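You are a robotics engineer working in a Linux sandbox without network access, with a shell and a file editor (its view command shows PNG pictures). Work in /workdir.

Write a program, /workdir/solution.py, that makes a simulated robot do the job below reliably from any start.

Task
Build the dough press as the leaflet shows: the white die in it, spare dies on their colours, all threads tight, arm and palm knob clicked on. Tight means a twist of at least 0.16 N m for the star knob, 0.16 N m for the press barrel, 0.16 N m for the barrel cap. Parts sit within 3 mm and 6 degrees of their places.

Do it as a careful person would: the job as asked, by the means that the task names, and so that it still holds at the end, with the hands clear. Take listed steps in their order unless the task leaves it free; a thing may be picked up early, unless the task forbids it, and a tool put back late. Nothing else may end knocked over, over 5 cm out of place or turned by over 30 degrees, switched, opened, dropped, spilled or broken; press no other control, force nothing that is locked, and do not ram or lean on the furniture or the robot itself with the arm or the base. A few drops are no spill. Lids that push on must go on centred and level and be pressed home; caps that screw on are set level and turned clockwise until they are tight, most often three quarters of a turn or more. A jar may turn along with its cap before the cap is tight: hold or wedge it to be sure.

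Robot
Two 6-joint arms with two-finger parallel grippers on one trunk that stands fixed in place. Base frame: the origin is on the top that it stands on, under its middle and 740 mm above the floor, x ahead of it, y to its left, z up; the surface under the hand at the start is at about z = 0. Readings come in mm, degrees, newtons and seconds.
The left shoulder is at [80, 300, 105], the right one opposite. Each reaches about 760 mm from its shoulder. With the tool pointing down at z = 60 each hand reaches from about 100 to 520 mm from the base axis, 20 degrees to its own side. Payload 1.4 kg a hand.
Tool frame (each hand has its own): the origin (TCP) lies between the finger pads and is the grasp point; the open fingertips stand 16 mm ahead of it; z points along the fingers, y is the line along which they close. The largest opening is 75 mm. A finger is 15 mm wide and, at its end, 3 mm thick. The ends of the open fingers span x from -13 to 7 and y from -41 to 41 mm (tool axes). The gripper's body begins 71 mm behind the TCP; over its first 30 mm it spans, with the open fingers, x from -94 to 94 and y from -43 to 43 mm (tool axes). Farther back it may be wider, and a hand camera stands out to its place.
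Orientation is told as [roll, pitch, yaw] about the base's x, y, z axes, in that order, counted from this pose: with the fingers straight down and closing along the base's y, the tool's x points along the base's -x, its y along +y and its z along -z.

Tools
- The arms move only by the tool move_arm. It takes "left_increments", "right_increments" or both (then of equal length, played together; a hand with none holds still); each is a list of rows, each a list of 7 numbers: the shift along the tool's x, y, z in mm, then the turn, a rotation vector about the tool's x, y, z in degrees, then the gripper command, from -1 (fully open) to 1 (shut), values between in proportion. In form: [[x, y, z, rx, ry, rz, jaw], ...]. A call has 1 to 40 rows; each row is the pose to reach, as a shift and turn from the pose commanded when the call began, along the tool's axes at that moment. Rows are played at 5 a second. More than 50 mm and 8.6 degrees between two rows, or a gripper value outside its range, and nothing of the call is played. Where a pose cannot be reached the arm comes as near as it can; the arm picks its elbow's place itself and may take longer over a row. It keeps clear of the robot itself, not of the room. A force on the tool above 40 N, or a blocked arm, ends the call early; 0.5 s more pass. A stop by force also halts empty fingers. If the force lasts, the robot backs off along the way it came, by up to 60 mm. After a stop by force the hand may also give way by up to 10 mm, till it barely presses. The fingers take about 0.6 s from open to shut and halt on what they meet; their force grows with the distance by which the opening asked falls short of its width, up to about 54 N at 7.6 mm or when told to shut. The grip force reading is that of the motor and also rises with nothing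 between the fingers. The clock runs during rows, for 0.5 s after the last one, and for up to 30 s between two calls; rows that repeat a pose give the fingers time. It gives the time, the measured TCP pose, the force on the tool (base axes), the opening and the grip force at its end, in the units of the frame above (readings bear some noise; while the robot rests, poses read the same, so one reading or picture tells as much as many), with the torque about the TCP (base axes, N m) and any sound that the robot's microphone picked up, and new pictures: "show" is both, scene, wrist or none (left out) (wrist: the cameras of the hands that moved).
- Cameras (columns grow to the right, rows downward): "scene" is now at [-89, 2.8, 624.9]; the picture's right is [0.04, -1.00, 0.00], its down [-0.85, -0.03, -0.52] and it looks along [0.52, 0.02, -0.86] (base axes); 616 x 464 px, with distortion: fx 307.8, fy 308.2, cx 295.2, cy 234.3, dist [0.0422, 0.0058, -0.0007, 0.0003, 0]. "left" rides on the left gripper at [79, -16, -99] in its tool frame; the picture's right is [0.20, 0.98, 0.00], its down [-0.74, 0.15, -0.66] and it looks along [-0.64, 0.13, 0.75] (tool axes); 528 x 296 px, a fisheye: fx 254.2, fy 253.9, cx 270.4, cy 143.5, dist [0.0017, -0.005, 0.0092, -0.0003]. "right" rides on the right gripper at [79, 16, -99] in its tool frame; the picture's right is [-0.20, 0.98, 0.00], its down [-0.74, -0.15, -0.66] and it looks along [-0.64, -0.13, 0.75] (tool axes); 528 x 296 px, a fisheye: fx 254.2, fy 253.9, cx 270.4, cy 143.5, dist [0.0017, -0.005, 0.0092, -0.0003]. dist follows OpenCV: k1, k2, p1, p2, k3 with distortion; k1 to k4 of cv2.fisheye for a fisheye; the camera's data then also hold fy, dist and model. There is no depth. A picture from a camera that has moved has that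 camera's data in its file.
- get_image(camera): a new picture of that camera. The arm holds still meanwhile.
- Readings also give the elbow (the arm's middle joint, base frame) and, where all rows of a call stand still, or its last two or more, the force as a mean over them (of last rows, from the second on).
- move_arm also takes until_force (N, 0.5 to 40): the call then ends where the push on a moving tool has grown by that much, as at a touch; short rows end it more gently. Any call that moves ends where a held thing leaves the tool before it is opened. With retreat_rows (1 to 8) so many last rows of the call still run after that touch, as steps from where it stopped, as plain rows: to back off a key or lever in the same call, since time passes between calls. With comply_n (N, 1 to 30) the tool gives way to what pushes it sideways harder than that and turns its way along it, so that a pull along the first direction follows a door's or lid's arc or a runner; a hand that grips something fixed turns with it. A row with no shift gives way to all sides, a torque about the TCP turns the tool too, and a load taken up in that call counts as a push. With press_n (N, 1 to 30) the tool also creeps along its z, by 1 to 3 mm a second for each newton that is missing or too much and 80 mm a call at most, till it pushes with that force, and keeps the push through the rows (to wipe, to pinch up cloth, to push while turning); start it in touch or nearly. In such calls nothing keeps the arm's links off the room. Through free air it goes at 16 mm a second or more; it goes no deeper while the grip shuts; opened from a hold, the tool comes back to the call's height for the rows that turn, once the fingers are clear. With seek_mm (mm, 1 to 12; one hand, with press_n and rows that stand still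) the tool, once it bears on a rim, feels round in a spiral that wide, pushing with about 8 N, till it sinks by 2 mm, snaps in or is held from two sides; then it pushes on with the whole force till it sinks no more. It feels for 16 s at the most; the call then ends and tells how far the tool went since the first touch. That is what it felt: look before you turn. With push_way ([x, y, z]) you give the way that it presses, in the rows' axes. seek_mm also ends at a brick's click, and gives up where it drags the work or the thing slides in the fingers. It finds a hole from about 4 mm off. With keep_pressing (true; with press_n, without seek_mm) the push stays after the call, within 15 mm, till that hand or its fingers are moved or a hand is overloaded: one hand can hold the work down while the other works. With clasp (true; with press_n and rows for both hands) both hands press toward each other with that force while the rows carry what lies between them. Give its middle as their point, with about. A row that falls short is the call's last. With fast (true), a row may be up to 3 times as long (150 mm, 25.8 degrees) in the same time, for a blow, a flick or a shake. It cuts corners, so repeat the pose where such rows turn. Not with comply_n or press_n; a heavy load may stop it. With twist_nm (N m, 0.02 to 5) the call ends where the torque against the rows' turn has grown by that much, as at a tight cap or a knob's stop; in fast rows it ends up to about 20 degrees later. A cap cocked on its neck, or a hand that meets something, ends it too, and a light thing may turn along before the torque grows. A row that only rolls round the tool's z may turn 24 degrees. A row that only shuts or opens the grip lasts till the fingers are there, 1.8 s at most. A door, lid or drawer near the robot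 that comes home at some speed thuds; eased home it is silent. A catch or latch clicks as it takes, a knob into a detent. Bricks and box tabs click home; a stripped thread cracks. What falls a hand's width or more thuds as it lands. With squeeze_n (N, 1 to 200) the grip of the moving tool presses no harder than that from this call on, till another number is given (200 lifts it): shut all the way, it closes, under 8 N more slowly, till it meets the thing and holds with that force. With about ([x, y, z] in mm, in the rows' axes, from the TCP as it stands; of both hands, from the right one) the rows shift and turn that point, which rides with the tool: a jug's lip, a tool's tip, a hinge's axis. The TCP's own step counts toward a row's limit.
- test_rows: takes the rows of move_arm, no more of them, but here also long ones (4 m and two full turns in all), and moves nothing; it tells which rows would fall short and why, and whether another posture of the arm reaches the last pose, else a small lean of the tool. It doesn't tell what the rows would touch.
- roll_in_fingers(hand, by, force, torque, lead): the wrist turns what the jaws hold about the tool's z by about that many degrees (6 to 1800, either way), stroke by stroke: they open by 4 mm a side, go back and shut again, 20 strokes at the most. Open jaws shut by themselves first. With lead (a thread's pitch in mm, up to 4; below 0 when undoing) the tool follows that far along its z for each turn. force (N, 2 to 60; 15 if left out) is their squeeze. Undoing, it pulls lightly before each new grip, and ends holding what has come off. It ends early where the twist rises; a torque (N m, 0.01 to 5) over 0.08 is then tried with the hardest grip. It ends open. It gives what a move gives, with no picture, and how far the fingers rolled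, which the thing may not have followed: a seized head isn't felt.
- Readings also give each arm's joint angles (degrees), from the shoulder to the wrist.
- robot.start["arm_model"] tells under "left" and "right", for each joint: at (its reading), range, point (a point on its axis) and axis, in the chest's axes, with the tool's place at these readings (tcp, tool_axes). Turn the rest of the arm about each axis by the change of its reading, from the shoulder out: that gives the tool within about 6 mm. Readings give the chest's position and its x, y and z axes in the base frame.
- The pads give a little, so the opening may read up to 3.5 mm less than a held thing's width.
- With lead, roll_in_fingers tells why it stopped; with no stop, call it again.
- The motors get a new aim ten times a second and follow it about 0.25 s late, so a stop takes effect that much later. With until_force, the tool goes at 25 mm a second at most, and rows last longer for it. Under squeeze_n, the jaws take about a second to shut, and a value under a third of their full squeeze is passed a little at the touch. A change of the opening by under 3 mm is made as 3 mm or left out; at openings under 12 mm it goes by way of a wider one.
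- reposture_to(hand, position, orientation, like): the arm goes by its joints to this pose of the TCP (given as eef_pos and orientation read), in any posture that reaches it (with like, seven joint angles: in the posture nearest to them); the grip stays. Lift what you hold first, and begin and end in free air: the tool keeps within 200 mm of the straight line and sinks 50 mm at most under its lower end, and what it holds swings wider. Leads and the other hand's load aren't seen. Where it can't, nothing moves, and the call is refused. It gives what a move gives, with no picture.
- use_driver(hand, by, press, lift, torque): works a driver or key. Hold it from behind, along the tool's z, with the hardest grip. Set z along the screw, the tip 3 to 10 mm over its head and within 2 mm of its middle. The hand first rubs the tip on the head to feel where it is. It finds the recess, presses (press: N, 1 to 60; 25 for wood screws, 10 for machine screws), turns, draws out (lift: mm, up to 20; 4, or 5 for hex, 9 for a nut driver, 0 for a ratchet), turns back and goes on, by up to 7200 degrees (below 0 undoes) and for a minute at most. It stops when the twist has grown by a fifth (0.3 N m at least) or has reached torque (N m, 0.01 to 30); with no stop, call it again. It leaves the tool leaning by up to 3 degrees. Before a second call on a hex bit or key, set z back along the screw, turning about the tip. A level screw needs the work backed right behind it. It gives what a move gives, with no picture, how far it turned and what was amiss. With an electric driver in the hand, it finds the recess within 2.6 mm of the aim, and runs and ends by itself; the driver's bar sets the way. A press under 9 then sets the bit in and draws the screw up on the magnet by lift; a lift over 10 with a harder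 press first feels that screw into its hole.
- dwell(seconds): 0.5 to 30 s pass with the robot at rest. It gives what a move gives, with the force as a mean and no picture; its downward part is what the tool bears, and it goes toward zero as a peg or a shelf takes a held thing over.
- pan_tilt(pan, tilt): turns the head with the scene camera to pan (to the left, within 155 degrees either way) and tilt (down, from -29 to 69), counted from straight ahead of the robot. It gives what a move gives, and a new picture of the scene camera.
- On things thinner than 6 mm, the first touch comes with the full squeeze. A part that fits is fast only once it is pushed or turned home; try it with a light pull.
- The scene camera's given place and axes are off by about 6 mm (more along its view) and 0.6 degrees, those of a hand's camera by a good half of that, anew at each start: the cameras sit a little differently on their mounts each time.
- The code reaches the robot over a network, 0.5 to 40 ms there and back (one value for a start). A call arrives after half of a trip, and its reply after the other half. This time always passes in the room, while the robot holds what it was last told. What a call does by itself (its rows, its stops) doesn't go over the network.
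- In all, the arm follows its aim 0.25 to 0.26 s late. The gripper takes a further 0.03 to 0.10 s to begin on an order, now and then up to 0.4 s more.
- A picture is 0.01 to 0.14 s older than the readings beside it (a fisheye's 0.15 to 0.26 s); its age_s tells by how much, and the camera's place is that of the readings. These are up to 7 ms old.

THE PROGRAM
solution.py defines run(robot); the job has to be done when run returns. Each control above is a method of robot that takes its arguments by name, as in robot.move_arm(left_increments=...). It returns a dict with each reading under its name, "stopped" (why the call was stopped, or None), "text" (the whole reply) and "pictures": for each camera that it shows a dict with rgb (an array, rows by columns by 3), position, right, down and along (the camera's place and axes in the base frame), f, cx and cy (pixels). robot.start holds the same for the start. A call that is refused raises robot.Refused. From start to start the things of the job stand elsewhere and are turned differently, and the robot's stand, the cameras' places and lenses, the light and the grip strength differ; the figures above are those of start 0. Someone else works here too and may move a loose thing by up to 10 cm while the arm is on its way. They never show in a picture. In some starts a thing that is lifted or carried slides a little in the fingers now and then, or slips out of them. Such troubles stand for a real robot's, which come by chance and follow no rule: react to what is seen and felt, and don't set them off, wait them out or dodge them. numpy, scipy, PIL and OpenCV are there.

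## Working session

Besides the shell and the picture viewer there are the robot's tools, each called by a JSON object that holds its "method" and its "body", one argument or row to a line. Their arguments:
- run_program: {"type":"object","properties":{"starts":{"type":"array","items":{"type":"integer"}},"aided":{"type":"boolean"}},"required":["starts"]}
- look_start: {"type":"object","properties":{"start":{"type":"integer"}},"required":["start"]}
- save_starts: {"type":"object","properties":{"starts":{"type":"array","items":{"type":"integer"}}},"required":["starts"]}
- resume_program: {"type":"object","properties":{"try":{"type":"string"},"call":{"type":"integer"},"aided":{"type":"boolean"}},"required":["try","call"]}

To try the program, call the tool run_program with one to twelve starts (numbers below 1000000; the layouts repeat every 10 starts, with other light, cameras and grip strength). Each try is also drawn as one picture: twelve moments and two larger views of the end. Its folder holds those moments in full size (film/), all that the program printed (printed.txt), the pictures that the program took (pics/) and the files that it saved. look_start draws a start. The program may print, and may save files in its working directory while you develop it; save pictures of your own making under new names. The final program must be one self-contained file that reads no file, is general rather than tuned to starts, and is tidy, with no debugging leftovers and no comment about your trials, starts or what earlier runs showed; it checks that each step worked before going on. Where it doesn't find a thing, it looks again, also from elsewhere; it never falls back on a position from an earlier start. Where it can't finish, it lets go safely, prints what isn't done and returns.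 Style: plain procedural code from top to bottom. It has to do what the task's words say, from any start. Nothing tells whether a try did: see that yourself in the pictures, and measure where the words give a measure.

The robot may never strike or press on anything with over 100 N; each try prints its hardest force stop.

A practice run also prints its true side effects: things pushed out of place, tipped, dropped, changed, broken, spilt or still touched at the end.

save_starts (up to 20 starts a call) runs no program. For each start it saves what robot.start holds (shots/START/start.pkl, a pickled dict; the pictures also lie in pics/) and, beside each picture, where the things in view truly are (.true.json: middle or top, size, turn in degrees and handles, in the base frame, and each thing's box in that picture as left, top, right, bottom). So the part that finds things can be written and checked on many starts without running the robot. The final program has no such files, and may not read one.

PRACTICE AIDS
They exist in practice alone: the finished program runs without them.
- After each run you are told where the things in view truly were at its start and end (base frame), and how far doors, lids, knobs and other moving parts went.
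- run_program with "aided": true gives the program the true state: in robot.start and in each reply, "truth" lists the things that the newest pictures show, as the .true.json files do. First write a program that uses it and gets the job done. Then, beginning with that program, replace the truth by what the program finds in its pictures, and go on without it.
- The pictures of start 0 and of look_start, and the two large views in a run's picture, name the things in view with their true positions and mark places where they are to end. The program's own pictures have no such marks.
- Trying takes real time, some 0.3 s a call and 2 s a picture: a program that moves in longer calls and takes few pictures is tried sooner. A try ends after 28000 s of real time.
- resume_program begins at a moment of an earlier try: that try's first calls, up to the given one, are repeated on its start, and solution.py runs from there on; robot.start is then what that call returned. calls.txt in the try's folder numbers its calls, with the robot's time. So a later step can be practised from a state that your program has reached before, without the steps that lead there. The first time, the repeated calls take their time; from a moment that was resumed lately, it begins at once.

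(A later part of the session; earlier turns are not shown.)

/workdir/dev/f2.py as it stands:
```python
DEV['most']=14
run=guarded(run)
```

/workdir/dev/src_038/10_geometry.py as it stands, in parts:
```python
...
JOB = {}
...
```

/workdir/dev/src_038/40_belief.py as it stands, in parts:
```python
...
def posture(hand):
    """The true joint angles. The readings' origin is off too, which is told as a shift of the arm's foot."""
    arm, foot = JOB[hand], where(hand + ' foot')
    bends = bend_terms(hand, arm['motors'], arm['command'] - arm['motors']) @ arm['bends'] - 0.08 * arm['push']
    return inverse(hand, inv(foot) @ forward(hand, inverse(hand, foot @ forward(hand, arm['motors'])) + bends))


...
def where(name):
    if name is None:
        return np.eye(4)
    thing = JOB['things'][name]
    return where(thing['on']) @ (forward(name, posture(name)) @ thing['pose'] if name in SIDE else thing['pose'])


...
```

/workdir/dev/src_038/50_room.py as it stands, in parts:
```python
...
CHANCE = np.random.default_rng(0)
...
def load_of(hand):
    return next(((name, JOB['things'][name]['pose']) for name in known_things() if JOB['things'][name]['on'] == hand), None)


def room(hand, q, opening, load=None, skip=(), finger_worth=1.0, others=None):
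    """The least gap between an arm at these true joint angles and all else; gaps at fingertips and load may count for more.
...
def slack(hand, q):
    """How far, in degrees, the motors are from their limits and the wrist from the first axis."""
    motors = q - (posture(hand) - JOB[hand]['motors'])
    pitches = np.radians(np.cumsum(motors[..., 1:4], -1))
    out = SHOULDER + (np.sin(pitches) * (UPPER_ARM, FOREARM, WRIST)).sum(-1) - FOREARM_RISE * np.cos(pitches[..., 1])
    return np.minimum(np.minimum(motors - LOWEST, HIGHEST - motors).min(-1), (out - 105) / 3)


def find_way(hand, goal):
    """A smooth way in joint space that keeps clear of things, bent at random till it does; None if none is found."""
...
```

```bash
cat /tmp/rp/m.py; cat /tmp/reg.sh; cat /workdir/dev/ed.py; ls /workdir /workdir/dev/src
```

```text
import json,glob,os,pickle,sys,time
exec(open(sys.argv[1]).read())
np.set_printoptions(precision=0,suppress=True,linewidth=200)
S=pickle.load(open('/workdir/shots/343/start.pkl','rb'))
JOB.update(robot=None,reading=dict(S))
start_belief()
for h in SIDE:
    JOB[h]['motors']=JOB[h]['command']=PARKED.copy();JOB[h]['bends']=BENDS.copy()
believe('stand',shift(192,109,0)@turn('z',-90),spread(1,1))
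believe('leaflet',shift(527,95,0),spread(1,1))
believe('left board',shift(260,379,0)@turn('z',-90),spread(1,1))
believe('cleaning pin',shift(183,297,8.5),spread(1,1))
believe('drip cup',shift(180,439,8),spread(1,1))
believe('yellow die',shift(260,379,8),spread(1,1))
believe('blue die',shift(237,564,0),spread(1,1))
believe('red die',shift(413,569,0),spread(1,1))
JOB['walls']=np.array([640.,700.])
body_cost=lambda *a:0
hand,grip,place=plan('red die');print(hand,place,grip['cost'])
q=joints_for(hand,shift(z=30)@where('red die')@grip['pose']);JOB[hand]['motors']=JOB[hand]['command']=q
believe('red die',inv(grip['pose']),spread(1,1),hand);JOB['reading']['left_opening']=44
costs=seating_costs(hand,'red die',grip['pose'][None])[0];heading=turns_of('red die',10)[costs.argmin()]
goal=joints_for(hand,over_seat('red die',heading,hover('red die')));print(q,goal,costs.min(),slack(hand,goal),room(hand,goal,44,load_of(hand)))

CHANCE=np.random.default_rng(int(sys.argv[2]))
out=[]
for t in range(int(sys.argv[3])):
    heading=turns_of('red die',10)[np.argsort(costs)[t%5]]
    goal=joints_for(hand,over_seat('red die',heading,hover('red die')))
    t0=time.process_time();way=find_way(hand,goal);dt=time.process_time()-t0
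    if way is None: out.append('none');continue
    fine=np.stack([np.interp(np.linspace(0,len(way)-1,300),np.arange(len(way)),j) for j in way.T],1)
    step=norm(np.diff(forward(hand,way)[:,:3,3],axis=0),axis=1).max()
    g=room(hand,fine,44,load_of(hand));i=g.argmin()
    print('%.1fs rows %d step %.0f coarse %.0f fine %.0f at'%(dt,len(paced(hand,way,46)),step,room(hand,way,44,load_of(hand)).min(),g.min()),forward(hand,fine[i])[:3,3])
cd /workdir/dev
for s in $(seq $1 $2); do echo "== $s $(SOL=/tmp/devbuild.py OMP_NUM_THREADS=1 timeout 900 nice -n 19 python3 sim.py $s 2>&1 | grep -vE 'clicked on|is tight' | tr '\n' '|' | cut -c1-700)"; done
def sub(p,a,b,n=1):
    p='/workdir/src/'+p;s=open(p).read();assert s.count(a)>=1,(p,a);assert n==0 or s.count(a)==n,(p,a,s.count(a));open(p,'w').write(s.replace(a,b))
/workdir:
dev
pics
runs
shots
solution.py
src
start0
truth_tab.pyls: cannot access '/workdir/dev/src': No such file or directory
```

```bash
cd /workdir; cat src/50_room.py; diff -r src dev/src_038 && echo same
```

```text
# ---------------------------------------------------------------- room for the arms

LINK_BALLS = {1: [(0, 0, z, 42) for z in (0, 55, 110, 165, 215, 264)],
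              2: [(-60, 0, z, 40) for z in (30, 85, 140, 195, 245)] + [(-42, 0, 0, 48)],
              3: [(0, 0, 37, 40), (0, 0, 74, 40), (-38, 0, 40, 34), (-60, 0, 72, 42)]}
HAND_BALLS = [(-44, 0, -135, 36), (-44, 0, -105, 36), (-78, 0, -100, 20)]
HAND_BALLS += [(x, y, -82, 20) for x in (-78, -44, -10) for y in (-27, 0, 27)]
CAMERA_BALLS = [(79, -16, -101, 21), (45, -12, -116, 13), (15, -6, -130, 13)]
TIP = 17.0
FINGER_BALLS = [(4.7, 1.4, TIP - 2, 2), (-4.3, 1.4, TIP - 2, 2), (4, 2.2, 3, 3), (-11, 2, 3, 3), (3, 3.2, -10, 4.5),
                (-21, 2.5, -10, 4.5), (0, 7, -28, 8), (-17, 7, -28, 8), (-34, 6, -28, 8), (-5, 14, -54, 16), (-30, 14, -54, 16),
                (-55, 11, -50, 14), (-79, 13, -62, 17)]
POLE = [drum(50, 0, 50), drum(36, 0, 105, -12), hull([(x - z * 0.267, y, z) for x, y in corners(24, 24) for z in (0, 700)])]
PLATES = {hand: [prism(corners(36, 100, 60, 300 * s), 0, 6)] for hand, s in SIDE.items()}
BASES = {hand: [drum(42, 0, 105, 60, 300 * s)] for hand, s in SIDE.items()}
TRUNK = {'solids': sum([*BASES.values(), *PLATES.values()], POLE), 'middle': np.zeros(3), 'size': 1000}
SHUNNED = [drum(48, 0, 80)] + [hull([(x, y, z) for x, y in corners(30, 115, 60, 300 * s) for z in (0, 35)]
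                                    + [*ring(56, 88, 60, 300 * s)[::10, :3]]) for s in SIDE.values()]
LINKS = sum(map(len, LINK_BALLS.values()))
BULK = LINKS + len(HAND_BALLS) + len(CAMERA_BALLS)
FAR = 60.0
PARKED = np.array([0, -35, 95, 15, 90, 0.0])
CHANCE = np.random.default_rng(0)


def other_hand(hand):
    return 'left' if hand == 'right' else 'right'


def arm_balls(hand, q, opening, load=None):
    """Balls that cover an arm: their centres and radii. Those of the links come first, those of fingers and load last."""
    frames = link_frames(hand, inverse(hand, where(hand + ' foot') @ forward(hand, q)))
    fingers = np.array(FINGER_BALLS) + (0, opening / 2, 0, 0)
    tool = [HAND_BALLS, np.array(CAMERA_BALLS) * (1, SIDE[hand], 1, 1), fingers, fingers * (1, -1, 1, 1)]
    if load:
        points = edge_points(SHAPES[load[0]], shift(300, 0, 300))
        points = apply(load[1], points[::max(1, len(points) // 40)])
        tool.append(np.c_[points, np.zeros(len(points))])
    groups = {k: np.array(balls, float) for k, balls in {**LINK_BALLS, 6: np.vstack(tool)}.items()}
    return (np.concatenate([apply(frames[k], balls[:, :3]) for k, balls in groups.items()], -2),
            np.concatenate([balls[:, 3] for balls in groups.values()]))


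def load_of(hand):
    return next(((name, JOB['things'][name]['pose']) for name in known_things() if JOB['things'][name]['on'] == hand), None)


def room(hand, q, opening, load=None, skip=(), finger_worth=1.0, others=None):
    """The least gap between an arm at these true joint angles and all else; gaps at fingertips and load may count for more.

    The other arm counts, with a margin, in the given postures or else in its present one. The zones round the robot's
    feet, which it may refuse to enter, count as a narrow gap.
    """
    centres, radii = arm_balls(hand, q, opening, load)
    other = other_hand(hand)
    gaps = np.minimum(centres[..., 2], distance(POLE + PLATES[hand] + PLATES[other] + BASES[other], centres))
    gaps[..., 2:] = np.minimum(gaps[..., 2:], (JOB['walls'] - centres[..., 2:, :2]).min(-1))
    own = norm(centres[..., LINKS:, None, :] - centres[..., None, :4, :], axis=-1).min(-1) - radii[0]
    wary = np.maximum(np.minimum(own - 10, distance(SHUNNED, centres[..., LINKS:, :])), radii[LINKS:] + 1)
    gaps[..., LINKS:] = np.min([gaps[..., LINKS:], own, wary, distance(BASES[hand], centres[..., LINKS:, :])], 0)
    for name in known_things():
        if name not in skip and JOB['things'][name]['on'] != hand:
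            form, T = SHAPES[name], where(name)
            near = norm(centres - apply(T, form['middle'][None]), axis=-1) < form['size'] + radii + FAR
            gaps[near] = np.minimum(gaps[near], distance(form['solids'], apply(inv(T), centres[near])))
    theirs, sizes = arm_balls(other, others or [posture(other)], JOB[other]['opening'])
    margins = np.where(np.arange(len(sizes)) < 4, 22, 32)
    for centre, radius in zip(theirs[:, sizes > 7].reshape(-1, 3), np.tile((sizes + margins)[sizes > 7], len(theirs))):
        if abs(centre[1] - np.clip(centre[1], centres[..., 1].min(), centres[..., 1].max())) < 170:
            gaps = np.minimum(gaps, norm(centres - centre, axis=-1) - radius)
    gaps = gaps - radii
    gaps[..., radii < 9] *= finger_worth
    return np.minimum(gaps[..., 1:].min(-1), FAR)


def joints_for(hand, T):
    """The true joint angles that put the tool at a pose."""
    return inverse(hand, inv(where(hand + ' foot')) @ T @ inv(JOB['things'][hand]['pose']))


def slack(hand, q):
    """How far, in degrees, the motors are from their limits and the wrist from the first axis."""
    motors = q - (posture(hand) - JOB[hand]['motors'])
    pitches = np.radians(np.cumsum(motors[..., 1:4], -1))
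    out = SHOULDER + (np.sin(pitches) * (UPPER_ARM, FOREARM, WRIST)).sum(-1) - FOREARM_RISE * np.cos(pitches[..., 1])
    return np.minimum(np.minimum(motors - LOWEST, HIGHEST - motors).min(-1), (out - 105) / 3)


def find_way(hand, goal):
    """A smooth way in joint space that keeps clear of things, bent at random till it does; None if none is found."""
    start, load = posture(hand), load_of(hand)
    opening = JOB['reading'][hand + '_opening'] if load else JOB[hand]['opening']
    along = np.linspace(0, 1, int(np.clip(abs(goal - start).max() / 2.5, 8, 36)))[:, None]
    straight = start + along * (goal - start)
    bows = np.sin(np.pi * along * (1, 2, 3)) / (1, 2, 3)
    ends = room(hand, straight[[0, -1]], opening, load)
    strayed = np.minimum(along, 1 - along)[:, 0] * len(along) * 4
    wanted = np.minimum(32, np.where(along[:, 0] < 0.5, ends[0], ends[1]) + strayed)
    least = min(0, *slack(hand, straight[[0, -1]]))
    best = np.zeros((3, 6))
    for k, scatter in enumerate((0, 6, 12, 20, 10, 5, 3) + (30, 15, 8, 4) * 4):
        tries = best + scatter * CHANCE.normal(size=(70 if k else 1, 3, 6)) * CHANCE.uniform(0.2, 1, (70 if k else 1, 1, 1))
        tries[0] = best
        ways = straight + bows @ tries
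        gaps = room(hand, ways, opening, load)
        lack = np.maximum(wanted - gaps, 0) + 8 * np.maximum(least - slack(hand, ways), 0)
        costs = (lack ** 2).mean(1) + 0.2 * lack.max(1) ** 2 + 0.25 * norm(np.diff(ways, axis=1), axis=2).sum(1)
        i = costs.argmin()
        best = tries[i]
        fair = (gaps[i] >= np.minimum(wanted - 3, 10)).all() and slack(hand, ways[i]).min() > least - 2
        if lack[i].max() < 4 and k in (0, 4, 5) or fair and k >= 6:
            return ways[i]
    return None


same
```

```bash
cd /workdir/dev; cat > /tmp/e.py <<'EOF'
from ed import sub
old=open('/workdir/src/50_room.py').read()
a=old.index('def find_way(hand, goal):')
new='''def find_way(hand, goal):
    """A smooth way in joint space that keeps clear of things, bent at random till it does; None if none is found.

    The search tests every fourth pose of a way, and also those that were seen to be the tightest on its best one.
    """
    start, load = posture(hand), load_of(hand)
    opening = JOB['reading'][hand + '_opening'] if load else JOB[hand]['opening']
    count = int(np.clip(abs(goal - start).max() / 2.5, 8, 36))
    along = np.linspace(0, 1, 4 * count - 3)[:, None]
    tested = np.arange(len(along)) % 4 == 0
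    straight = start + along * (goal - start)
    bows = np.sin(np.pi * along * (1, 2, 3)) / (1, 2, 3)
    ends = room(hand, straight[[0, -1]], opening, load)
    strayed = np.minimum(along, 1 - along)[:, 0] * count * 4
    wanted = np.minimum(32, np.where(along[:, 0] < 0.5, ends[0], ends[1]) + strayed)
    needed = np.minimum(wanted - 3, 10)
    least = min(0, *slack(hand, straight[[0, -1]]))
    best = np.zeros((3, 6))
    for k, scatter in enumerate((0, 6, 12, 20, 10, 5, 3) + (30, 15, 8, 4) * 4):
        tries = best + scatter * CHANCE.normal(size=(70 if k else 1, 3, 6)) * CHANCE.uniform(0.2, 1, (70 if k else 1, 1, 1))
        tries[0] = best
        ways = straight[tested] + bows[tested] @ tries
        lack = np.maximum(wanted[tested] - room(hand, ways, opening, load), 0) + 8 * np.maximum(least - slack(hand, ways), 0)
        costs = (lack ** 2).mean(1) + 0.2 * lack.max(1) ** 2 + 0.25 * norm(np.diff(ways, axis=1), axis=2).sum(1)
        best = tries[costs.argmin()]
        way = straight + bows @ best
        gaps = room(hand, way, opening, load)
        tested[(gaps - wanted).argmin()] = tested[(gaps - needed).argmin()] = True
        good = lack[costs.argmin()].max() < 4 and (wanted - gaps).max() < 8 and (gaps >= needed - 1).all()
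        fair = (gaps >= needed).all() and slack(hand, way).min() > least - 2
        if good and k in (0, 4, 5) or fair and k >= 6:
            return way
    return None


'''
open('/workdir/src/50_room.py','w').write(old[:a]+new)
EOF
PYTHONPATH=. python3 /tmp/e.py; grep -n "find_way\|def paced" -A0 ../src/*.py; grep -n "def paced" -A32 ../src/*.py; cat build.py
```

```text
../src/50_room.py:89:def find_way(hand, goal):
--
../src/55_motion.py:84:def paced(hand, way, mm):
--
../src/55_motion.py:98:    way = find_way(hand, goal)
../src/55_motion.py:84:def paced(hand, way, mm):
../src/55_motion.py-85-    """Cuts a way into rows of at most so many mm, easing in and out."""
../src/55_motion.py-86-    poses = forward(hand, way)
../src/55_motion.py-87-    steps = untwist(inv(poses[:-1]) @ poses[1:])
../src/55_motion.py-88-    lengths = np.max([norm(steps[:, :3], axis=1), 3 * norm(steps[:, 3:], axis=1), 4 * abs(np.diff(way, axis=0)[:, :5]).max(1)], 0)
../src/55_motion.py-89-    marks = np.r_[0, np.cumsum(lengths + 1e-6)]
../src/55_motion.py-90-    count = int(marks[-1] / mm + 0.6) + 1 + (marks[-1] > mm)
../src/55_motion.py-91-    ramp = np.arange(1, count + 1)
../src/55_motion.py-92-    pace = np.minimum(1, np.minimum(ramp / 2, ramp[::-1] / 2.5))
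../src/55_motion.py-93-    return np.stack([np.interp(np.cumsum(pace) / pace.sum() * marks[-1], marks, joint) for joint in np.transpose(way)], 1)
../src/55_motion.py-94-
../src/55_motion.py-95-
../src/55_motion.py-96-def go_if_clear(hand, goal, rest):
../src/55_motion.py-97-    """Goes to these joint angles if there is a clear way; tells whether there is."""
../src/55_motion.py-98-    way = find_way(hand, goal)
../src/55_motion.py-99-    if way is not None:
../src/55_motion.py-100-        steer(hand, paced(hand, way, 46 if load_of(hand) else 56), rest)
../src/55_motion.py-101-    return way is not None
../src/55_motion.py-102-
../src/55_motion.py-103-
../src/55_motion.py-104-def travel(hand, goal, rest=2):
../src/55_motion.py-105-    if not go_if_clear(hand, goal, rest):
../src/55_motion.py-106-        raise RuntimeError('found no clear way for the %s arm' % hand)
../src/55_motion.py-107-
../src/55_motion.py-108-
../src/55_motion.py-109-def line_to(hand, T):
../src/55_motion.py-110-    """The joint angles along the straight line from the tool to a pose."""
../src/55_motion.py-111-    start = where(hand)
../src/55_motion.py-112-    return joints_for(hand, start @ twist(np.linspace(0, 1, 12)[:, None] * untwist(inv(start) @ T)))
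../src/55_motion.py-113-
../src/55_motion.py-114-
../src/55_motion.py-115-def glide(hand, T, mm=12, **options):
../src/55_motion.py-116-    way = line_to(hand, T)
"""build.py final | build.py exp.py [snapshot.pkl]"""
import glob,sys,base64,zlib,pickle
s=''.join(open(f).read() for f in sorted(glob.glob('/workdir/src/*.py'))).rstrip()+'\n'
if sys.argv[1]!='final':
    s+=open('/workdir/dev/hooks.py').read()
    if len(sys.argv)>2:
        b=base64.b64encode(zlib.compress(open(sys.argv[2],'rb').read())).decode()
        s+=f"import base64,zlib\ndef restore(robot):\n    JOB.update(pickle.loads(zlib.decompress(base64.b64decode('{b}'))),robot=robot,reading=robot.start);DEV['n']={int(sys.argv[2][-7:-4])}\n"
    s+=open(sys.argv[1]).read()
open('/workdir/solution.py','w').write(s);compile(s,'solution.py','exec');print(len(s.split('\n')),'lines')
```

```bash
cd /workdir/dev; cat ../src/*.py > /tmp/rp/new.py; cd /tmp/rp; (OMP_NUM_THREADS=1 timeout 200 python3 m.py /tmp/rp/new.py 1 20 > n1.txt 2>&1 &  OMP_NUM_THREADS=1 timeout 200 python3 m.py /tmp/rp/new.py 2 20 > n2.txt 2>&1; wait); cat n1.txt n2.txt; sed -n 1,84p /workdir/src/55_motion.py
```

```text
left None 0.16000000000000003
[-28.  41.  69.  71. 100. -88.] [ 68. -17. 138.  66.  96. -42.] 2.499374593280527 16.637346949213565 14.500147376262237
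3.6s rows 23 step 18 coarse 10 fine 9 at [169. 210.  91.]
2.1s rows 26 step 13 coarse 14 fine 14 at [148. 206.  52.]
1.8s rows 17 step 10 coarse 2 fine 2 at [149. 206.  52.]
2.1s rows 22 step 11 coarse 10 fine 10 at [148. 206.  52.]
1.8s rows 21 step 9 coarse 15 fine 15 at [148. 206.  52.]
2.2s rows 19 step 7 coarse 13 fine 13 at [149. 206.  52.]
1.8s rows 22 step 10 coarse 14 fine 14 at [148. 206.  52.]
1.8s rows 26 step 15 coarse 2 fine 2 at [149. 206.  52.]
1.9s rows 22 step 18 coarse 10 fine 10 at [148. 206.  52.]
2.1s rows 20 step 7 coarse 15 fine 15 at [148. 206.  52.]
1.9s rows 25 step 10 coarse 13 fine 13 at [149. 206.  52.]
1.8s rows 24 step 11 coarse 14 fine 14 at [148. 206.  52.]
3.4s rows 20 step 14 coarse 2 fine 2 at [149. 206.  52.]
2.5s rows 18 step 8 coarse 10 fine 10 at [148. 206.  52.]
2.0s rows 25 step 15 coarse 15 fine 15 at [148. 206.  52.]
2.4s rows 18 step 8 coarse 13 fine 13 at [149. 206.  52.]
1.8s rows 23 step 9 coarse 14 fine 14 at [148. 206.  52.]
2.4s rows 15 step 7 coarse 2 fine 2 at [149. 206.  52.]
1.9s rows 30 step 18 coarse 10 fine 10 at [148. 206.  52.]
left None 0.16000000000000003
[-28.  41.  69.  71. 100. -88.] [ 68. -17. 138.  66.  96. -42.] 2.499374593280527 16.637346949213565 14.500147376262237
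2.6s rows 18 step 8 coarse 15 fine 15 at [148. 206.  52.]
3.9s rows 24 step 13 coarse 12 fine 11 at [179. 205. 105.]
1.6s rows 24 step 11 coarse 14 fine 14 at [148. 206.  52.]
1.6s rows 17 step 8 coarse 2 fine 2 at [149. 206.  52.]
1.7s rows 23 step 17 coarse 10 fine 10 at [148. 206.  52.]
1.7s rows 21 step 14 coarse 15 fine 15 at [148. 206.  52.]
2.7s rows 18 step 15 coarse 13 fine 13 at [156. 208.  67.]
1.7s rows 21 step 15 coarse 14 fine 14 at [148. 206.  52.]
1.7s rows 17 step 7 coarse 2 fine 2 at [149. 206.  52.]
1.7s rows 30 step 16 coarse 10 fine 10 at [148. 206.  52.]
2.0s rows 25 step 18 coarse 15 fine 15 at [148. 206.  52.]
5.0s rows 17 step 10 coarse 11 fine 9 at [165. 216.  76.]
2.2s rows 21 step 13 coarse 14 fine 14 at [148. 206.  52.]
2.1s rows 27 step 15 coarse 2 fine 2 at [149. 206.  52.]
1.9s rows 25 step 13 coarse 10 fine 10 at [148. 206.  52.]
2.0s rows 20 step 8 coarse 15 fine 15 at [148. 206.  52.]
4.1s rows 17 step 8 coarse 13 fine 13 at [154. 201.  67.]
2.6s rows 22 step 11 coarse 14 fine 13 at [171. 212.  80.]
2.5s rows 24 step 21 coarse 2 fine 2 at [149. 206.  52.]
2.1s rows 24 step 12 coarse 10 fine 10 at [148. 206.  52.]
# ---------------------------------------------------------------- moving the arms
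# The joints are springs with friction: a command leads its joint by the friction's share, and by that of a wanted force.

LAG = np.array([0.4, 0.8, 0.95, 0.72, 0.72, 0.62])
STIFFNESS = np.radians([80, 80, 80, 10, 10, 10])
WEIGHTS = {'barrel': 2.3, 'barrel cap': 1.3, 'plunger': 0.8, 'press arm': 1.2, 'drip cup': 0.8}


def act(control, **arguments):
    """Calls a control of the robot and takes in its readings and sounds."""
    reply = getattr(JOB['robot'], control)(**arguments)
    JOB['snapped'] |= bool(re.search('heard:.*(snap|click)', reply.get('text', '')))
    if 'left_eef_pos' in reply:
        JOB['reading'] = reply
        for hand in SIDE:
            JOB[hand]['motors'] = inverse(hand, read_pose(hand))
    return reply


def anchor(hand):
    """Where the commanded pose is in doubt, commands the pose that the tool has."""
    arm, reading = JOB[hand], JOB['reading']
    if arm['adrift']:
        arm['command'] = arm['motors']
        act('reposture_to', hand=hand, position=reading[hand + '_eef_pos'], orientation=reading[hand + '_orientation'])
        arm['adrift'] = False


def play(hand, commands, **options):
    """Plays joint commands as rows; raises if they were cut short or the hand lost its load. A stop halts both arms."""
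    arm = JOB[hand]
    for k in range(0, len(commands), 40):
        poses = forward(hand, [arm['command'], *commands[k:k + 40]])
        steps = untwist(inv(poses[:-1]) @ poses[1:])
        fast = bool(norm(steps[:, :3], axis=1).max() > 48 or norm(steps[:, 3:], axis=1).max() > 8)
        rows = np.c_[untwist(inv(poses[0]) @ poses[1:]), np.full(len(steps), 1 - arm['opening'] / 37.5)]
        reply = act('move_arm', **{hand + '_increments': rows.tolist()}, fast=fast, **options)
        arm['command'] = commands[k:k + 40][-1]
        halted = reply['stopped'] or 'out of reach' in reply['text'] and 'a pose was out of reach'
        for each in SIDE if reply['stopped'] else [hand] * bool(halted):
            JOB[each].update(command=JOB[each]['motors'], push=np.zeros(6), adrift=True)
        load = load_of(hand)
        if load and reply[hand + '_opening'] < arm['held width'] - 5:
            note_fall(load[0])
            raise RuntimeError('the %s slipped out of the fingers' % load[0])
        if halted and 'torque grew' in halted:
            break
        if halted:
            raise RuntimeError('the %s arm stopped: %s' % (hand, halted))
    return reply


def lead_for(hand, q, force):
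    """The lead by which the joints bear the load's weight and push the load, or else the fingertips, with a force."""
    load = load_of(hand)
    at = apply(forward(hand, q) @ load[1], SHAPES[load[0]]['middle'][None])[0] if load else forward(hand, q)[:3, 3]
    force = np.add(force, (0, 0, WEIGHTS.get(load[0], 0.2) if load else 0))
    return joint_twists(hand, q)[0].T @ np.r_[force, np.radians(np.cross(at, force))] * 0.0573 / STIFFNESS


def steer(hand, way, rest=2, force=(0, 0, 0), **options):
    """Follows true joint angles, one for each row, with a lead against friction and for a force."""
    anchor(hand)
    arm = JOB[hand]
    bend, before = posture(hand) - arm['motors'], arm['motors']
    lead = arm['sag'] + np.clip(arm['command'] - before - arm['push'] - arm['sag'], -2 * LAG, 2 * LAG)
    here, heading, commands = before, np.zeros(6), []
    for q in np.array(way) - bend:
        moving = abs(q - here) > 0.05
        heading = np.where(moving, np.sign(q - here), heading)
        lead = np.where(moving & (heading * (lead - arm['sag']) < 0.6 * LAG), arm['sag'] + 0.9 * heading * LAG, lead)
        here = np.where(moving, q, here)
        commands.append(here + lead)
    push = lead_for(hand, way[-1], force)
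    commands = commands + np.linspace(arm['push'], push, len(commands) + 1)[1:]
    arm['push'] = push
    reply = play(hand, [*commands] + [commands[-1]] * rest, **options)
    if rest > 1 and not np.any(force):
        surprise = np.clip(arm['command'] - arm['motors'] - push - heading * LAG - arm['sag'], -0.7, 0.7)
        arm['sag'] = np.clip(arm['sag'] + 0.45 * surprise * (heading * (arm['motors'] - before) > 0.5), -1.2, 1.2)
    return reply


def paced(hand, way, mm):
```

```bash
cd /workdir/dev; python3 build.py f2.py; cp ../solution.py /tmp/devbuild.py; python3 build.py final; (bash /tmp/reg.sh 407 408 > /tmp/r1.txt 2>&1 & bash /tmp/reg.sh 420 421 > /tmp/r2.txt 2>&1; wait); cat /tmp/r1.txt /tmp/r2.txt; diff ../solution.py final_038.py
```

```text
2223 lines
2110 lines
== 407 [568] TROUBLE ('barrel cap',) missed the barrel cap|the dough press is built|[669] real 127 s, sim 845 s, cpu 125 s|{}|
== 408 the dough press is built|[610] real 115 s, sim 831 s, cpu 114 s|{}|
== 420 the dough press is built|[587] real 108 s, sim 819 s, cpu 105 s|{}|
== 421 [493] TROUBLE ('barrel cap',) missed the barrel cap|the dough press is built|[594] real 111 s, sim 764 s, cpu 109 s|{}|
1144,1147c1144
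<     """A smooth way in joint space that keeps clear of things, bent at random till it does; None if none is found.
< 
<     The search tests every fourth pose of a way, and also those that were seen to be the tightest on its best one.
<     """
---
>     """A smooth way in joint space that keeps clear of things, bent at random till it does; None if none is found."""
1150,1152c1147
<     count = int(np.clip(abs(goal - start).max() / 2.5, 8, 36))
<     along = np.linspace(0, 1, 4 * count - 3)[:, None]
<     tested = np.arange(len(along)) % 4 == 0
---
>     along = np.linspace(0, 1, int(np.clip(abs(goal - start).max() / 2.5, 8, 36)))[:, None]
1156c1151
<     strayed = np.minimum(along, 1 - along)[:, 0] * count * 4
---
>     strayed = np.minimum(along, 1 - along)[:, 0] * len(along) * 4
1158d1152
<     needed = np.minimum(wanted - 3, 10)
1164,1165c1158,1160
<         ways = straight[tested] + bows[tested] @ tries
<         lack = np.maximum(wanted[tested] - room(hand, ways, opening, load), 0) + 8 * np.maximum(least - slack(hand, ways), 0)
---
>         ways = straight + bows @ tries
>         gaps = room(hand, ways, opening, load)
>         lack = np.maximum(wanted - gaps, 0) + 8 * np.maximum(least - slack(hand, ways), 0)
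1167,1174c1162,1166
<         best = tries[costs.argmin()]
<         way = straight + bows @ best
<         gaps = room(hand, way, opening, load)
<         tested[(gaps - wanted).argmin()] = tested[(gaps - needed).argmin()] = True
<         good = lack[costs.argmin()].max() < 4 and (wanted - gaps).max() < 8 and (gaps >= needed - 1).all()
<         fair = (gaps >= needed).all() and slack(hand, way).min() > least - 2
<         if good and k in (0, 4, 5) or fair and k >= 6:
<             return way
---
>         i = costs.argmin()
>         best = tries[i]
>         fair = (gaps[i] >= np.minimum(wanted - 3, 10)).all() and slack(hand, ways[i]).min() > least - 2
>         if lack[i].max() < 4 and k in (0, 4, 5) or fair and k >= 6:
>             return ways[i]
```

```bash
cd /workdir/dev; cp /tmp/devbuild.py /tmp/devbuild_new.py; cat src_038/*.py > /tmp/devbuild_old.py; cat hooks.py f2.py >> /tmp/devbuild_old.py; for s in 407 421; do (SOL=/tmp/devbuild_old.py OMP_NUM_THREADS=1 timeout 300 python3 sim.py $s 2>&1 | grep -vE 'clicked on|is tight' | tr '\n' '|' | cut -c1-500; echo) & done; wait; grep -n "missed the" -B22 -A6 ../solution.py
```

```text
[495] TROUBLE ('barrel cap',) missed the barrel cap|the dough press is built|[596] real 114 s, sim 775 s, cpu 112 s|{}|

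[568] TROUBLE ('barrel cap',) missed the barrel cap|the dough press is built|[669] real 121 s, sim 843 s, cpu 119 s|{}|

1702-        picture = look(hand)
1703-        if not spot(name, picture, (0, share * leeway), 0.4 if name == 'palm knob' else 0.5):
1704-            dismiss(name)
1705-            scan(picture, [name])
1706-            return False
1707-        if loose(name) and handling_costs(hand, name, where(name)[None], grip['pose'], 30)[0] >= BARRED:
1708-            return False
1709-        if norm((where(name) @ ready - where(hand))[:3, 3]) < 9:
1710-            break
1711-    if napkin_gap(middle_of(name)) < 70:
1712-        risk = cloth_risk(name, where(name) @ grip['pose'])
1713-        chart_napkin(picture)
1714-        if cloth_risk(name, where(name) @ grip['pose']) > max(risk + 2, 7):
1715-            return False
1716-    JOB[hand]['opening'] = wide(name)
1717-    glide(hand, where(name) @ ready @ shift(z=12), rest=1)
1718-    for short in (4.5, 0):
1719-        glide(hand, where(name) @ grip['pose'] @ shift(z=-short))
1720-    settle(hand, where(name) @ grip['pose'], 1.8, 1.4)
1721-    width = set_jaws(hand, 0)
1722-    if not -5 < width - grip['width'] < 3:
1723-        doubt(name, SLID)
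1724:        raise RuntimeError('missed the %s' % name)
1725-    JOB[hand].update({'held width': width, 'grip': grip['pose'], 'taken at': [where(name)] * loose(name)})
1726-    JOB['fallen'].discard(name)
1727-    JOB['not at'].pop(name, None)
1728-    off = untwist(relative(name, hand)[0] @ grip['pose']) * (1, 0, 1, 0, 1, 0)
1729-    carry = adjoint(grip['pose'] @ shift(z=grip['depth']))
1730-    believe(name, twist(off) @ inv(grip['pose']), carry @ spread((1.5, 0.3, 1.5), (0.6, 2.5, 1.5)) @ carry.T, hand)
--
1914-    ends = []
1915-    for way in (1, -1):
1916-        headings = heading + way * np.arange(0, 220, 5.0)
1917-        poses = seat_of(name) @ turn('z', headings) @ shift(z=[[0], [8]]) @ grip
1918-        costs = strain_of(hand, poses[..., None, :, :], wide(name), name).max(0)
1919-        ends.append(headings[max(0, np.cumprod(costs < 15).sum() - 1)])
1920-    return ends[0], ends[1] + 5
1921-
1922-
1923-def screw_on(name, hand, heading):
1924-    """Turns the part in strokes till the twist rises, and then makes sure that it is tight."""
1925-    parent, seat = STEPS[name][:2]
1926-    press(hand, 2)
1927-    press(hand, 4, 3)
1928-    study(name, hand)
1929-    park(other_hand(hand))
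1930-    grip, height = inv(JOB['things'][name]['pose']), offset(name)[2]
1931-    believe(name, seat @ shift(z=height), spread((0.4, 0.4, 2), 0.7), parent)
1932-    first, last = stroke_ends(name, hand, JOB[hand]['grip'], heading)
1933-    start, torque, droop, to_go = heading, 0, 0, 2.2 * 360 * max(height, 4) / PITCHES[name]
1934-    for stroke in itertools.count():
1935-        if set_jaws(hand, 0, 22) < JOB[hand]['held width'] - 6:
1936:            raise RuntimeError('missed the %s' % name)
1937-        droop = np.clip(droop + 0.6 * (height - (inv(seat_of(name)) @ where(hand) @ inv(grip))[2, 3]), -2, 7)
1938-        lower = max(0, height - PITCHES[name] * (start - last) / 360)
1939-        reply = swing(name, hand, grip, (start, last), (height, lower), 22, rest=1, force=(0, 0, -(stroke < 2)), twist_nm=0.3)
1940-        held = inv(seat_of(name)) @ where(hand) @ inv(grip)
1941-        end = last + (angle(held[1, 0], held[0, 0]) - last + 90) % 360 - 90
1942-        height, to_go = np.interp(end, (last, start), (lower, height)), to_go - max(start - end, 40)
```

```bash
cd /workdir/dev; python3 build.py final; cp ../solution.py final_039.py; cp -r ../src src_039
```

```text
2110 lines
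```

{"method": "run_program", "body": {
  "starts": [368,360,361,367,362,365]
}}

```text
start 368: the program ran to its end; ended at 1352 s after 725 calls; force stops 0; side effects: none; picture: runs/042_start368/film.png
truly, at the start (base frame, mm): dough press stand middle [225.0, 99.0, 60.0], turned -89.0 degrees; green press die middle [536.0, 373.0, 7.0], turned -10.0 degrees; white press die middle [425.0, 395.0, 6.0], turned 105.0 degrees; red press die middle [413.0, 569.0, 6.0], turned -165.0 degrees; blue press die middle [237.0, 564.0, 6.0], turned -79.0 degrees; yellow press die middle [260.0, 379.0, 14.0], turned 180.0 degrees; steel drip cup middle [180.0, 439.0, 25.0], turned 180.0 degrees; cleaning pin middle [183.0, 297.0, 39.0], turned 180.0 degrees; press plunger middle [302.0, -404.0, 58.0], turned -141.0 degrees; press arm middle [427.0, -177.0, 16.0], turned 3.0 degrees; star knob middle [420.0, -269.0, 13.0], turned 124.0 degrees; press barrel middle [298.0, -143.0, 37.0], turned -65.0 degrees; barrel cap middle [131.0, -150.0, 13.0], turned -69.0 degrees; palm knob middle [372.0, -18.0, 17.0], turned 97.0 degrees; press parts board middle [281.0, -206.0, 4.0], turned -88.0 degrees; die board middle [260.0, 379.0, 15.0], turned -90.0 degrees
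truly, at the end (base frame, mm): dough press stand middle [225.0, 99.0, 60.0], turned -90.0 degrees; green press die middle [183.0, 66.0, 18.0], turned -95.0 degrees; red press die middle [182.0, 198.0, 18.0], turned 97.0 degrees; blue press die middle [185.0, -1.0, 18.0], turned -158.0 degrees; yellow press die middle [183.0, 132.0, 18.0], turned 61.0 degrees; steel drip cup middle [262.0, 69.0, 29.0], turned 42.0 degrees; cleaning pin middle [271.0, -13.0, 48.0], turned 91.0 degrees; press plunger middle [262.0, 70.0, 180.0], turned -50.0 degrees; press arm middle [261.0, 106.0, 105.0], turned -90.0 degrees; star knob middle [261.0, 159.0, 117.0], turned -129.0 degrees; press barrel middle [261.0, 69.0, 150.0], turned -93.0 degrees; barrel cap middle [261.0, 69.0, 188.0], turned 68.0 degrees; palm knob middle [262.0, 70.0, 240.0], turned 97.0 degrees
the press arm clicked on
the star knob is tight: 0.60 N m at the wrist
the barrel is tight: 0.57 N m at the wrist
the barrel cap is tight: 1.19 N m at the wrist
the palm knob clicked on
the dough press is built

start 360: the program ran to its end; ended at 1148 s after 675 calls; force stops 0; side effects: none; picture: runs/042_start360/film.png
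truly, at the start (base frame, mm): dough press stand middle [238.0, 96.0, 60.0], turned -88.0 degrees; green press die middle [331.0, 491.0, 14.0], turned -66.0 degrees; white press die middle [462.0, 448.0, 6.0], turned -173.0 degrees; red press die middle [363.0, 167.0, 6.0], turned -2.0 degrees; blue press die middle [377.0, 312.0, 14.0], turned 180.0 degrees; yellow press die middle [260.0, 379.0, 14.0], turned -180.0 degrees; steel drip cup middle [180.0, 439.0, 25.0], turned -180.0 degrees; cleaning pin middle [183.0, 297.0, 39.0], turned -180.0 degrees; press plunger middle [151.0, -258.0, 66.0], turned -74.0 degrees; press arm middle [333.0, -152.0, 18.0], turned -86.0 degrees; star knob middle [426.0, -310.0, 10.0], turned 154.0 degrees; press barrel middle [245.0, -115.0, 51.0], turned -176.0 degrees; barrel cap middle [194.0, -407.0, 8.0], turned 175.0 degrees; palm knob middle [170.0, -137.0, 25.0], turned -160.0 degrees; die board middle [260.0, 379.0, 15.0], turned -90.0 degrees; dough press leaflet middle [530.0, 125.0, 133.0], turned -90.0 degrees
truly, at the end (base frame, mm): dough press stand middle [238.0, 96.0, 60.0], turned -88.0 degrees; green press die middle [197.0, 62.0, 18.0], turned -155.0 degrees; red press die middle [193.0, 193.0, 18.0], turned -51.0 degrees; blue press die middle [198.0, -3.0, 18.0], turned 101.0 degrees; yellow press die middle [195.0, 128.0, 18.0], turned 62.0 degrees; steel drip cup middle [274.0, 67.0, 29.0], turned 42.0 degrees; cleaning pin middle [286.0, -15.0, 48.0], turned -168.0 degrees; press plunger middle [275.0, 67.0, 180.0], turned 18.0 degrees; press arm middle [274.0, 104.0, 105.0], turned -89.0 degrees; star knob middle [272.0, 157.0, 117.0], turned -89.0 degrees; press barrel middle [274.0, 67.0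, 150.0], turned -155.0 degrees; barrel cap middle [274.0, 67.0, 188.0], turned -123.0 degrees; palm knob middle [275.0, 67.0, 240.0], turned -128.0 degrees
the press arm clicked on
the star knob is tight: 0.75 N m at the wrist
the barrel is tight: 0.64 N m at the wrist
the barrel cap is tight: 0.91 N m at the wrist
the palm knob clicked on
the dough press is built

start 361: the program ran to its end; ended at 1206 s after 660 calls; force stops 0; side effects: none; picture: runs/042_start361/film.png
truly, at the start (base frame, mm): dough press stand middle [233.0, 76.0, 60.0], turned -90.0 degrees; green press die middle [274.0, 502.0, 14.0], turned 163.0 degrees; white press die middle [361.0, 187.0, 6.0], turned -29.0 degrees; red press die middle [349.0, 378.0, 14.0], turned 107.0 degrees; blue press die middle [508.0, 375.0, 7.0], turned -45.0 degrees; yellow press die middle [260.0, 379.0, 14.0], turned -180.0 degrees; steel drip cup middle [417.0, 588.0, 17.0], turned 47.0 degrees; cleaning pin middle [183.0, 297.0, 39.0], turned -180.0 degrees; press plunger middle [368.0, -33.0, 58.0], turned -30.0 degrees; press arm middle [283.0, -128.0, 18.0], turned -13.0 degrees; star knob middle [1.0, -123.0, 10.0], turned 173.0 degrees; press barrel middle [398.0, -435.0, 29.0], turned -47.0 degrees; barrel cap middle [159.0, -403.0, 8.0], turned -2.0 degrees; palm knob middle [92.0, -57.0, 17.0], turned -101.0 degrees; die board middle [260.0, 379.0, 15.0], turned -90.0 degrees; press parts board middle [260.0, -206.0, 4.0], turned -90.0 degrees
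truly, at the end (base frame, mm): dough press stand middle [233.0, 77.0, 60.0], turned -91.0 degrees; green press die middle [192.0, 44.0, 18.0], turned 83.0 degrees; red press die middle [193.0, 175.0, 18.0], turned -34.0 degrees; blue press die middle [190.0, -21.0, 18.0], turned -151.0 degrees; yellow press die middle [192.0, 110.0, 18.0], turned 60.0 degrees; steel drip cup middle [269.0, 46.0, 29.0], turned -24.0 degrees; cleaning pin middle [277.0, -35.0, 48.0], turned -31.0 degrees; press plunger middle [270.0, 46.0, 180.0], turned -20.0 degrees; press arm middle [270.0, 83.0, 105.0], turned -90.0 degrees; star knob middle [270.0, 136.0, 117.0], turned -51.0 degrees; press barrel middle [269.0, 46.0, 150.0], turned -111.0 degrees; barrel cap middle [269.0, 46.0, 188.0], turned 159.0 degrees; palm knob middle [270.0, 46.0, 240.0], turned -161.0 degrees
the press arm clicked on
the star knob is tight: 0.71 N m at the wrist
the barrel is tight: 1.09 N m at the wrist
the barrel cap is tight: 0.89 N m at the wrist
the palm knob clicked on
the dough press is built

start 367: the program ran to its end; ended at 1399 s after 820 calls; force stops 0; side effects: none; picture: runs/042_start367/film.png
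truly, at the start (base frame, mm): dough press stand middle [212.0, 98.0, 60.0], turned -86.0 degrees; green press die middle [298.0, 314.0, 14.0], turned -1.0 degrees; white press die middle [340.0, 379.0, 14.0], turned 180.0 degrees; red press die middle [259.0, 484.0, 14.0], turned 94.0 degrees; blue press die middle [369.0, 550.0, 6.0], turned -37.0 degrees; yellow press die middle [260.0, 379.0, 14.0], turned 180.0 degrees; steel drip cup middle [464.0, 396.0, 17.0], turned 133.0 degrees; cleaning pin middle [183.0, 297.0, 39.0], turned 180.0 degrees; press plunger middle [206.0, -102.0, 66.0], turned -106.0 degrees; press arm middle [355.0, -142.0, 18.0], turned 64.0 degrees; star knob middle [247.0, -309.0, 18.0], turned -160.0 degrees; press barrel middle [448.0, -379.0, 29.0], turned 121.0 degrees; barrel cap middle [90.0, -145.0, 8.0], turned -179.0 degrees; palm knob middle [157.0, -317.0, 25.0], turned -160.0 degrees; press parts board middle [260.0, -206.0, 4.0], turned -90.0 degrees; die board middle [260.0, 379.0, 15.0], turned -90.0 degrees
truly, at the end (base frame, mm): dough press stand middle [212.0, 98.0, 60.0], turned -86.0 degrees; green press die middle [173.0, 62.0, 18.0], turned -57.0 degrees; red press die middle [164.0, 193.0, 18.0], turned -72.0 degrees; blue press die middle [176.0, -4.0, 18.0], turned -132.0 degrees; yellow press die middle [167.0, 127.0, 18.0], turned 75.0 degrees; steel drip cup middle [249.0, 71.0, 29.0], turned 26.0 degrees; cleaning pin middle [264.0, -11.0, 48.0], turned 95.0 degrees; press plunger middle [250.0, 70.0, 180.0], turned -92.0 degrees; press arm middle [248.0, 106.0, 105.0], turned -86.0 degrees; star knob middle [244.0, 160.0, 117.0], turned -87.0 degrees; press barrel middle [250.0, 70.0, 150.0],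 turned -132.0 degrees; barrel cap middle [250.0, 70.0, 188.0], turned -105.0 degrees; palm knob middle [250.0, 70.0, 240.0], turned -95.0 degrees
the press arm clicked on
the star knob is tight: 0.59 N m at the wrist
the barrel is tight: 1.33 N m at the wrist
the barrel cap is tight: 0.80 N m at the wrist
the palm knob clicked on
the dough press is built

start 362: the program ran to its end; ended at 1768 s after 1055 calls; force stops 0; side effects: none; picture: runs/042_start362/film.png
truly, at the start (base frame, mm): dough press stand middle [282.0, 236.0, 60.0], turned -90.0 degrees; green press die middle [417.0, 593.0, 14.0], turned 107.0 degrees; white press die middle [414.0, 258.0, 6.0], turned 117.0 degrees; red press die middle [435.0, 426.0, 13.0], turned -138.0 degrees; blue press die middle [357.0, 679.0, 14.0], turned 100.0 degrees; yellow press die middle [311.0, 554.0, 14.0], turned -179.0 degrees; steel drip cup middle [230.0, 613.0, 25.0], turned -179.0 degrees; cleaning pin middle [235.0, 472.0, 39.0], turned -179.0 degrees; press plunger middle [492.0, -34.0, 58.0], turned -36.0 degrees; press arm middle [434.0, 90.0, 16.0], turned 89.0 degrees; star knob middle [195.0, -32.0, 18.0], turned -20.0 degrees; press barrel middle [365.0, -61.0, 37.0], turned -166.0 degrees; barrel cap middle [377.0, -242.0, 8.0], turned -129.0 degrees; palm knob middle [427.0, -135.0, 25.0], turned -170.0 degrees; dough press leaflet middle [586.0, 248.0, 133.0], turned -90.0 degrees; press parts board middle [310.0, -56.0, 4.0], turned -90.0 degrees
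truly, at the end (base frame, mm): dough press stand middle [282.0, 236.0, 60.0], turned -90.0 degrees; green press die middle [240.0, 202.0, 18.0], turned 33.0 degrees; red press die middle [240.0, 336.0, 18.0], turned -111.0 degrees; blue press die middle [239.0, 138.0, 18.0], turned 9.0 degrees; yellow press die middle [240.0, 269.0, 18.0], turned 31.0 degrees; steel drip cup middle [319.0, 206.0, 29.0], turned 50.0 degrees; cleaning pin middle [326.0, 124.0, 48.0], turned 96.0 degrees; press plunger middle [317.0, 205.0, 180.0], turned -7.0 degrees; press arm middle [318.0, 242.0, 105.0], turned -91.0 degrees; star knob middle [319.0, 295.0, 117.0], turned 40.0 degrees; press barrel middle [318.0, 205.0, 150.0], turned -165.0 degrees; barrel cap middle [345.0, 3.0, 16.0], turned 147.0 degrees; palm knob middle [478.0, -208.0, 18.0], turned 8.0 degrees
the press arm clicked on
the star knob is tight: 0.74 N m at the wrist
the barrel is tight: 0.65 N m at the wrist
trouble: the barrel cap slipped out of the fingers
trouble: the barrel cap does not go in
trouble: the barrel cap does not go in
trouble: the barrel cap does not go in
trouble: the barrel cap does not go in
trouble: the barrel cap does not go in
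not done: barrel cap, palm knob

start 365: the program ran to its end; ended at 1319 s after 744 calls; force stops 0; side effects: none; picture: runs/042_start365/film.png
truly, at the start (base frame, mm): dough press stand middle [234.0, 90.0, 60.0], turned -88.0 degrees; green press die middle [371.0, 299.0, 14.0], turned -97.0 degrees; white press die middle [299.0, 308.0, 14.0], turned -6.0 degrees; red press die middle [368.0, 199.0, 6.0], turned 155.0 degrees; blue press die middle [270.0, 605.0, 6.0], turned -56.0 degrees; yellow press die middle [260.0, 379.0, 14.0], turned -180.0 degrees; steel drip cup middle [514.0, 406.0, 17.0], turned -99.0 degrees; cleaning pin middle [183.0, 297.0, 39.0], turned -180.0 degrees; press plunger middle [170.0, -392.0, 58.0], turned -109.0 degrees; press arm middle [336.0, -250.0, 18.0], turned 22.0 degrees; star knob middle [207.0, -289.0, 18.0], turned -152.0 degrees; press barrel middle [-8.0, -152.0, 29.0], turned 13.0 degrees; barrel cap middle [346.0, -414.0, 8.0], turned -28.0 degrees; palm knob middle [265.0, -374.0, 17.0], turned -110.0 degrees; press parts board middle [272.0, -204.0, 4.0], turned -90.0 degrees; die board middle [260.0, 379.0, 15.0], turned -90.0 degrees
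truly, at the end (base frame, mm): dough press stand middle [234.0, 91.0, 60.0], turned -88.0 degrees; green press die middle [193.0, 57.0, 18.0], turned 126.0 degrees; red press die middle [189.0, 188.0, 18.0], turned 107.0 degrees; blue press die middle [196.0, -9.0, 18.0], turned 5.0 degrees; yellow press die middle [192.0, 121.0, 18.0], turned 62.0 degrees; steel drip cup middle [271.0, 63.0, 29.0], turned 162.0 degrees; cleaning pin middle [284.0, -20.0, 48.0], turned 93.0 degrees; press plunger middle [272.0, 62.0, 180.0], turned -6.0 degrees; press arm middle [270.0, 98.0, 105.0], turned -88.0 degrees; star knob middle [268.0, 152.0, 117.0], turned -38.0 degrees; press barrel middle [272.0, 62.0, 150.0], turned 173.0 degrees; barrel cap middle [272.0, 62.0, 188.0], turned 103.0 degrees; palm knob middle [272.0, 62.0, 240.0], turned -8.0 degrees
the press arm clicked on
the star knob is tight: 0.58 N m at the wrist
the barrel is tight: 0.57 N m at the wrist
the barrel cap is tight: 0.88 N m at the wrist
the palm knob clicked on
the dough press is built
```

```bash
cd /workdir/runs/042_start362; ls; ls pics | wc -l; cat printed.txt; wc calls.txt; grep -n -i "thud\|left the tool\|slip\|fell\|heard" calls.txt | cut -c1-220 | tail -30
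```

```text
calls.txt
film
film.png
pics
printed.txt
solution.py
796
the press arm clicked on
the star knob is tight: 0.74 N m at the wrist
the barrel is tight: 0.65 N m at the wrist
trouble: the barrel cap slipped out of the fingers
trouble: the barrel cap does not go in
trouble: the barrel cap does not go in
trouble: the barrel cap does not go in
trouble: the barrel cap does not go in
trouble: the barrel cap does not go in
not done: barrel cap, palm knob
 1055  4220 23128 calls.txt
```

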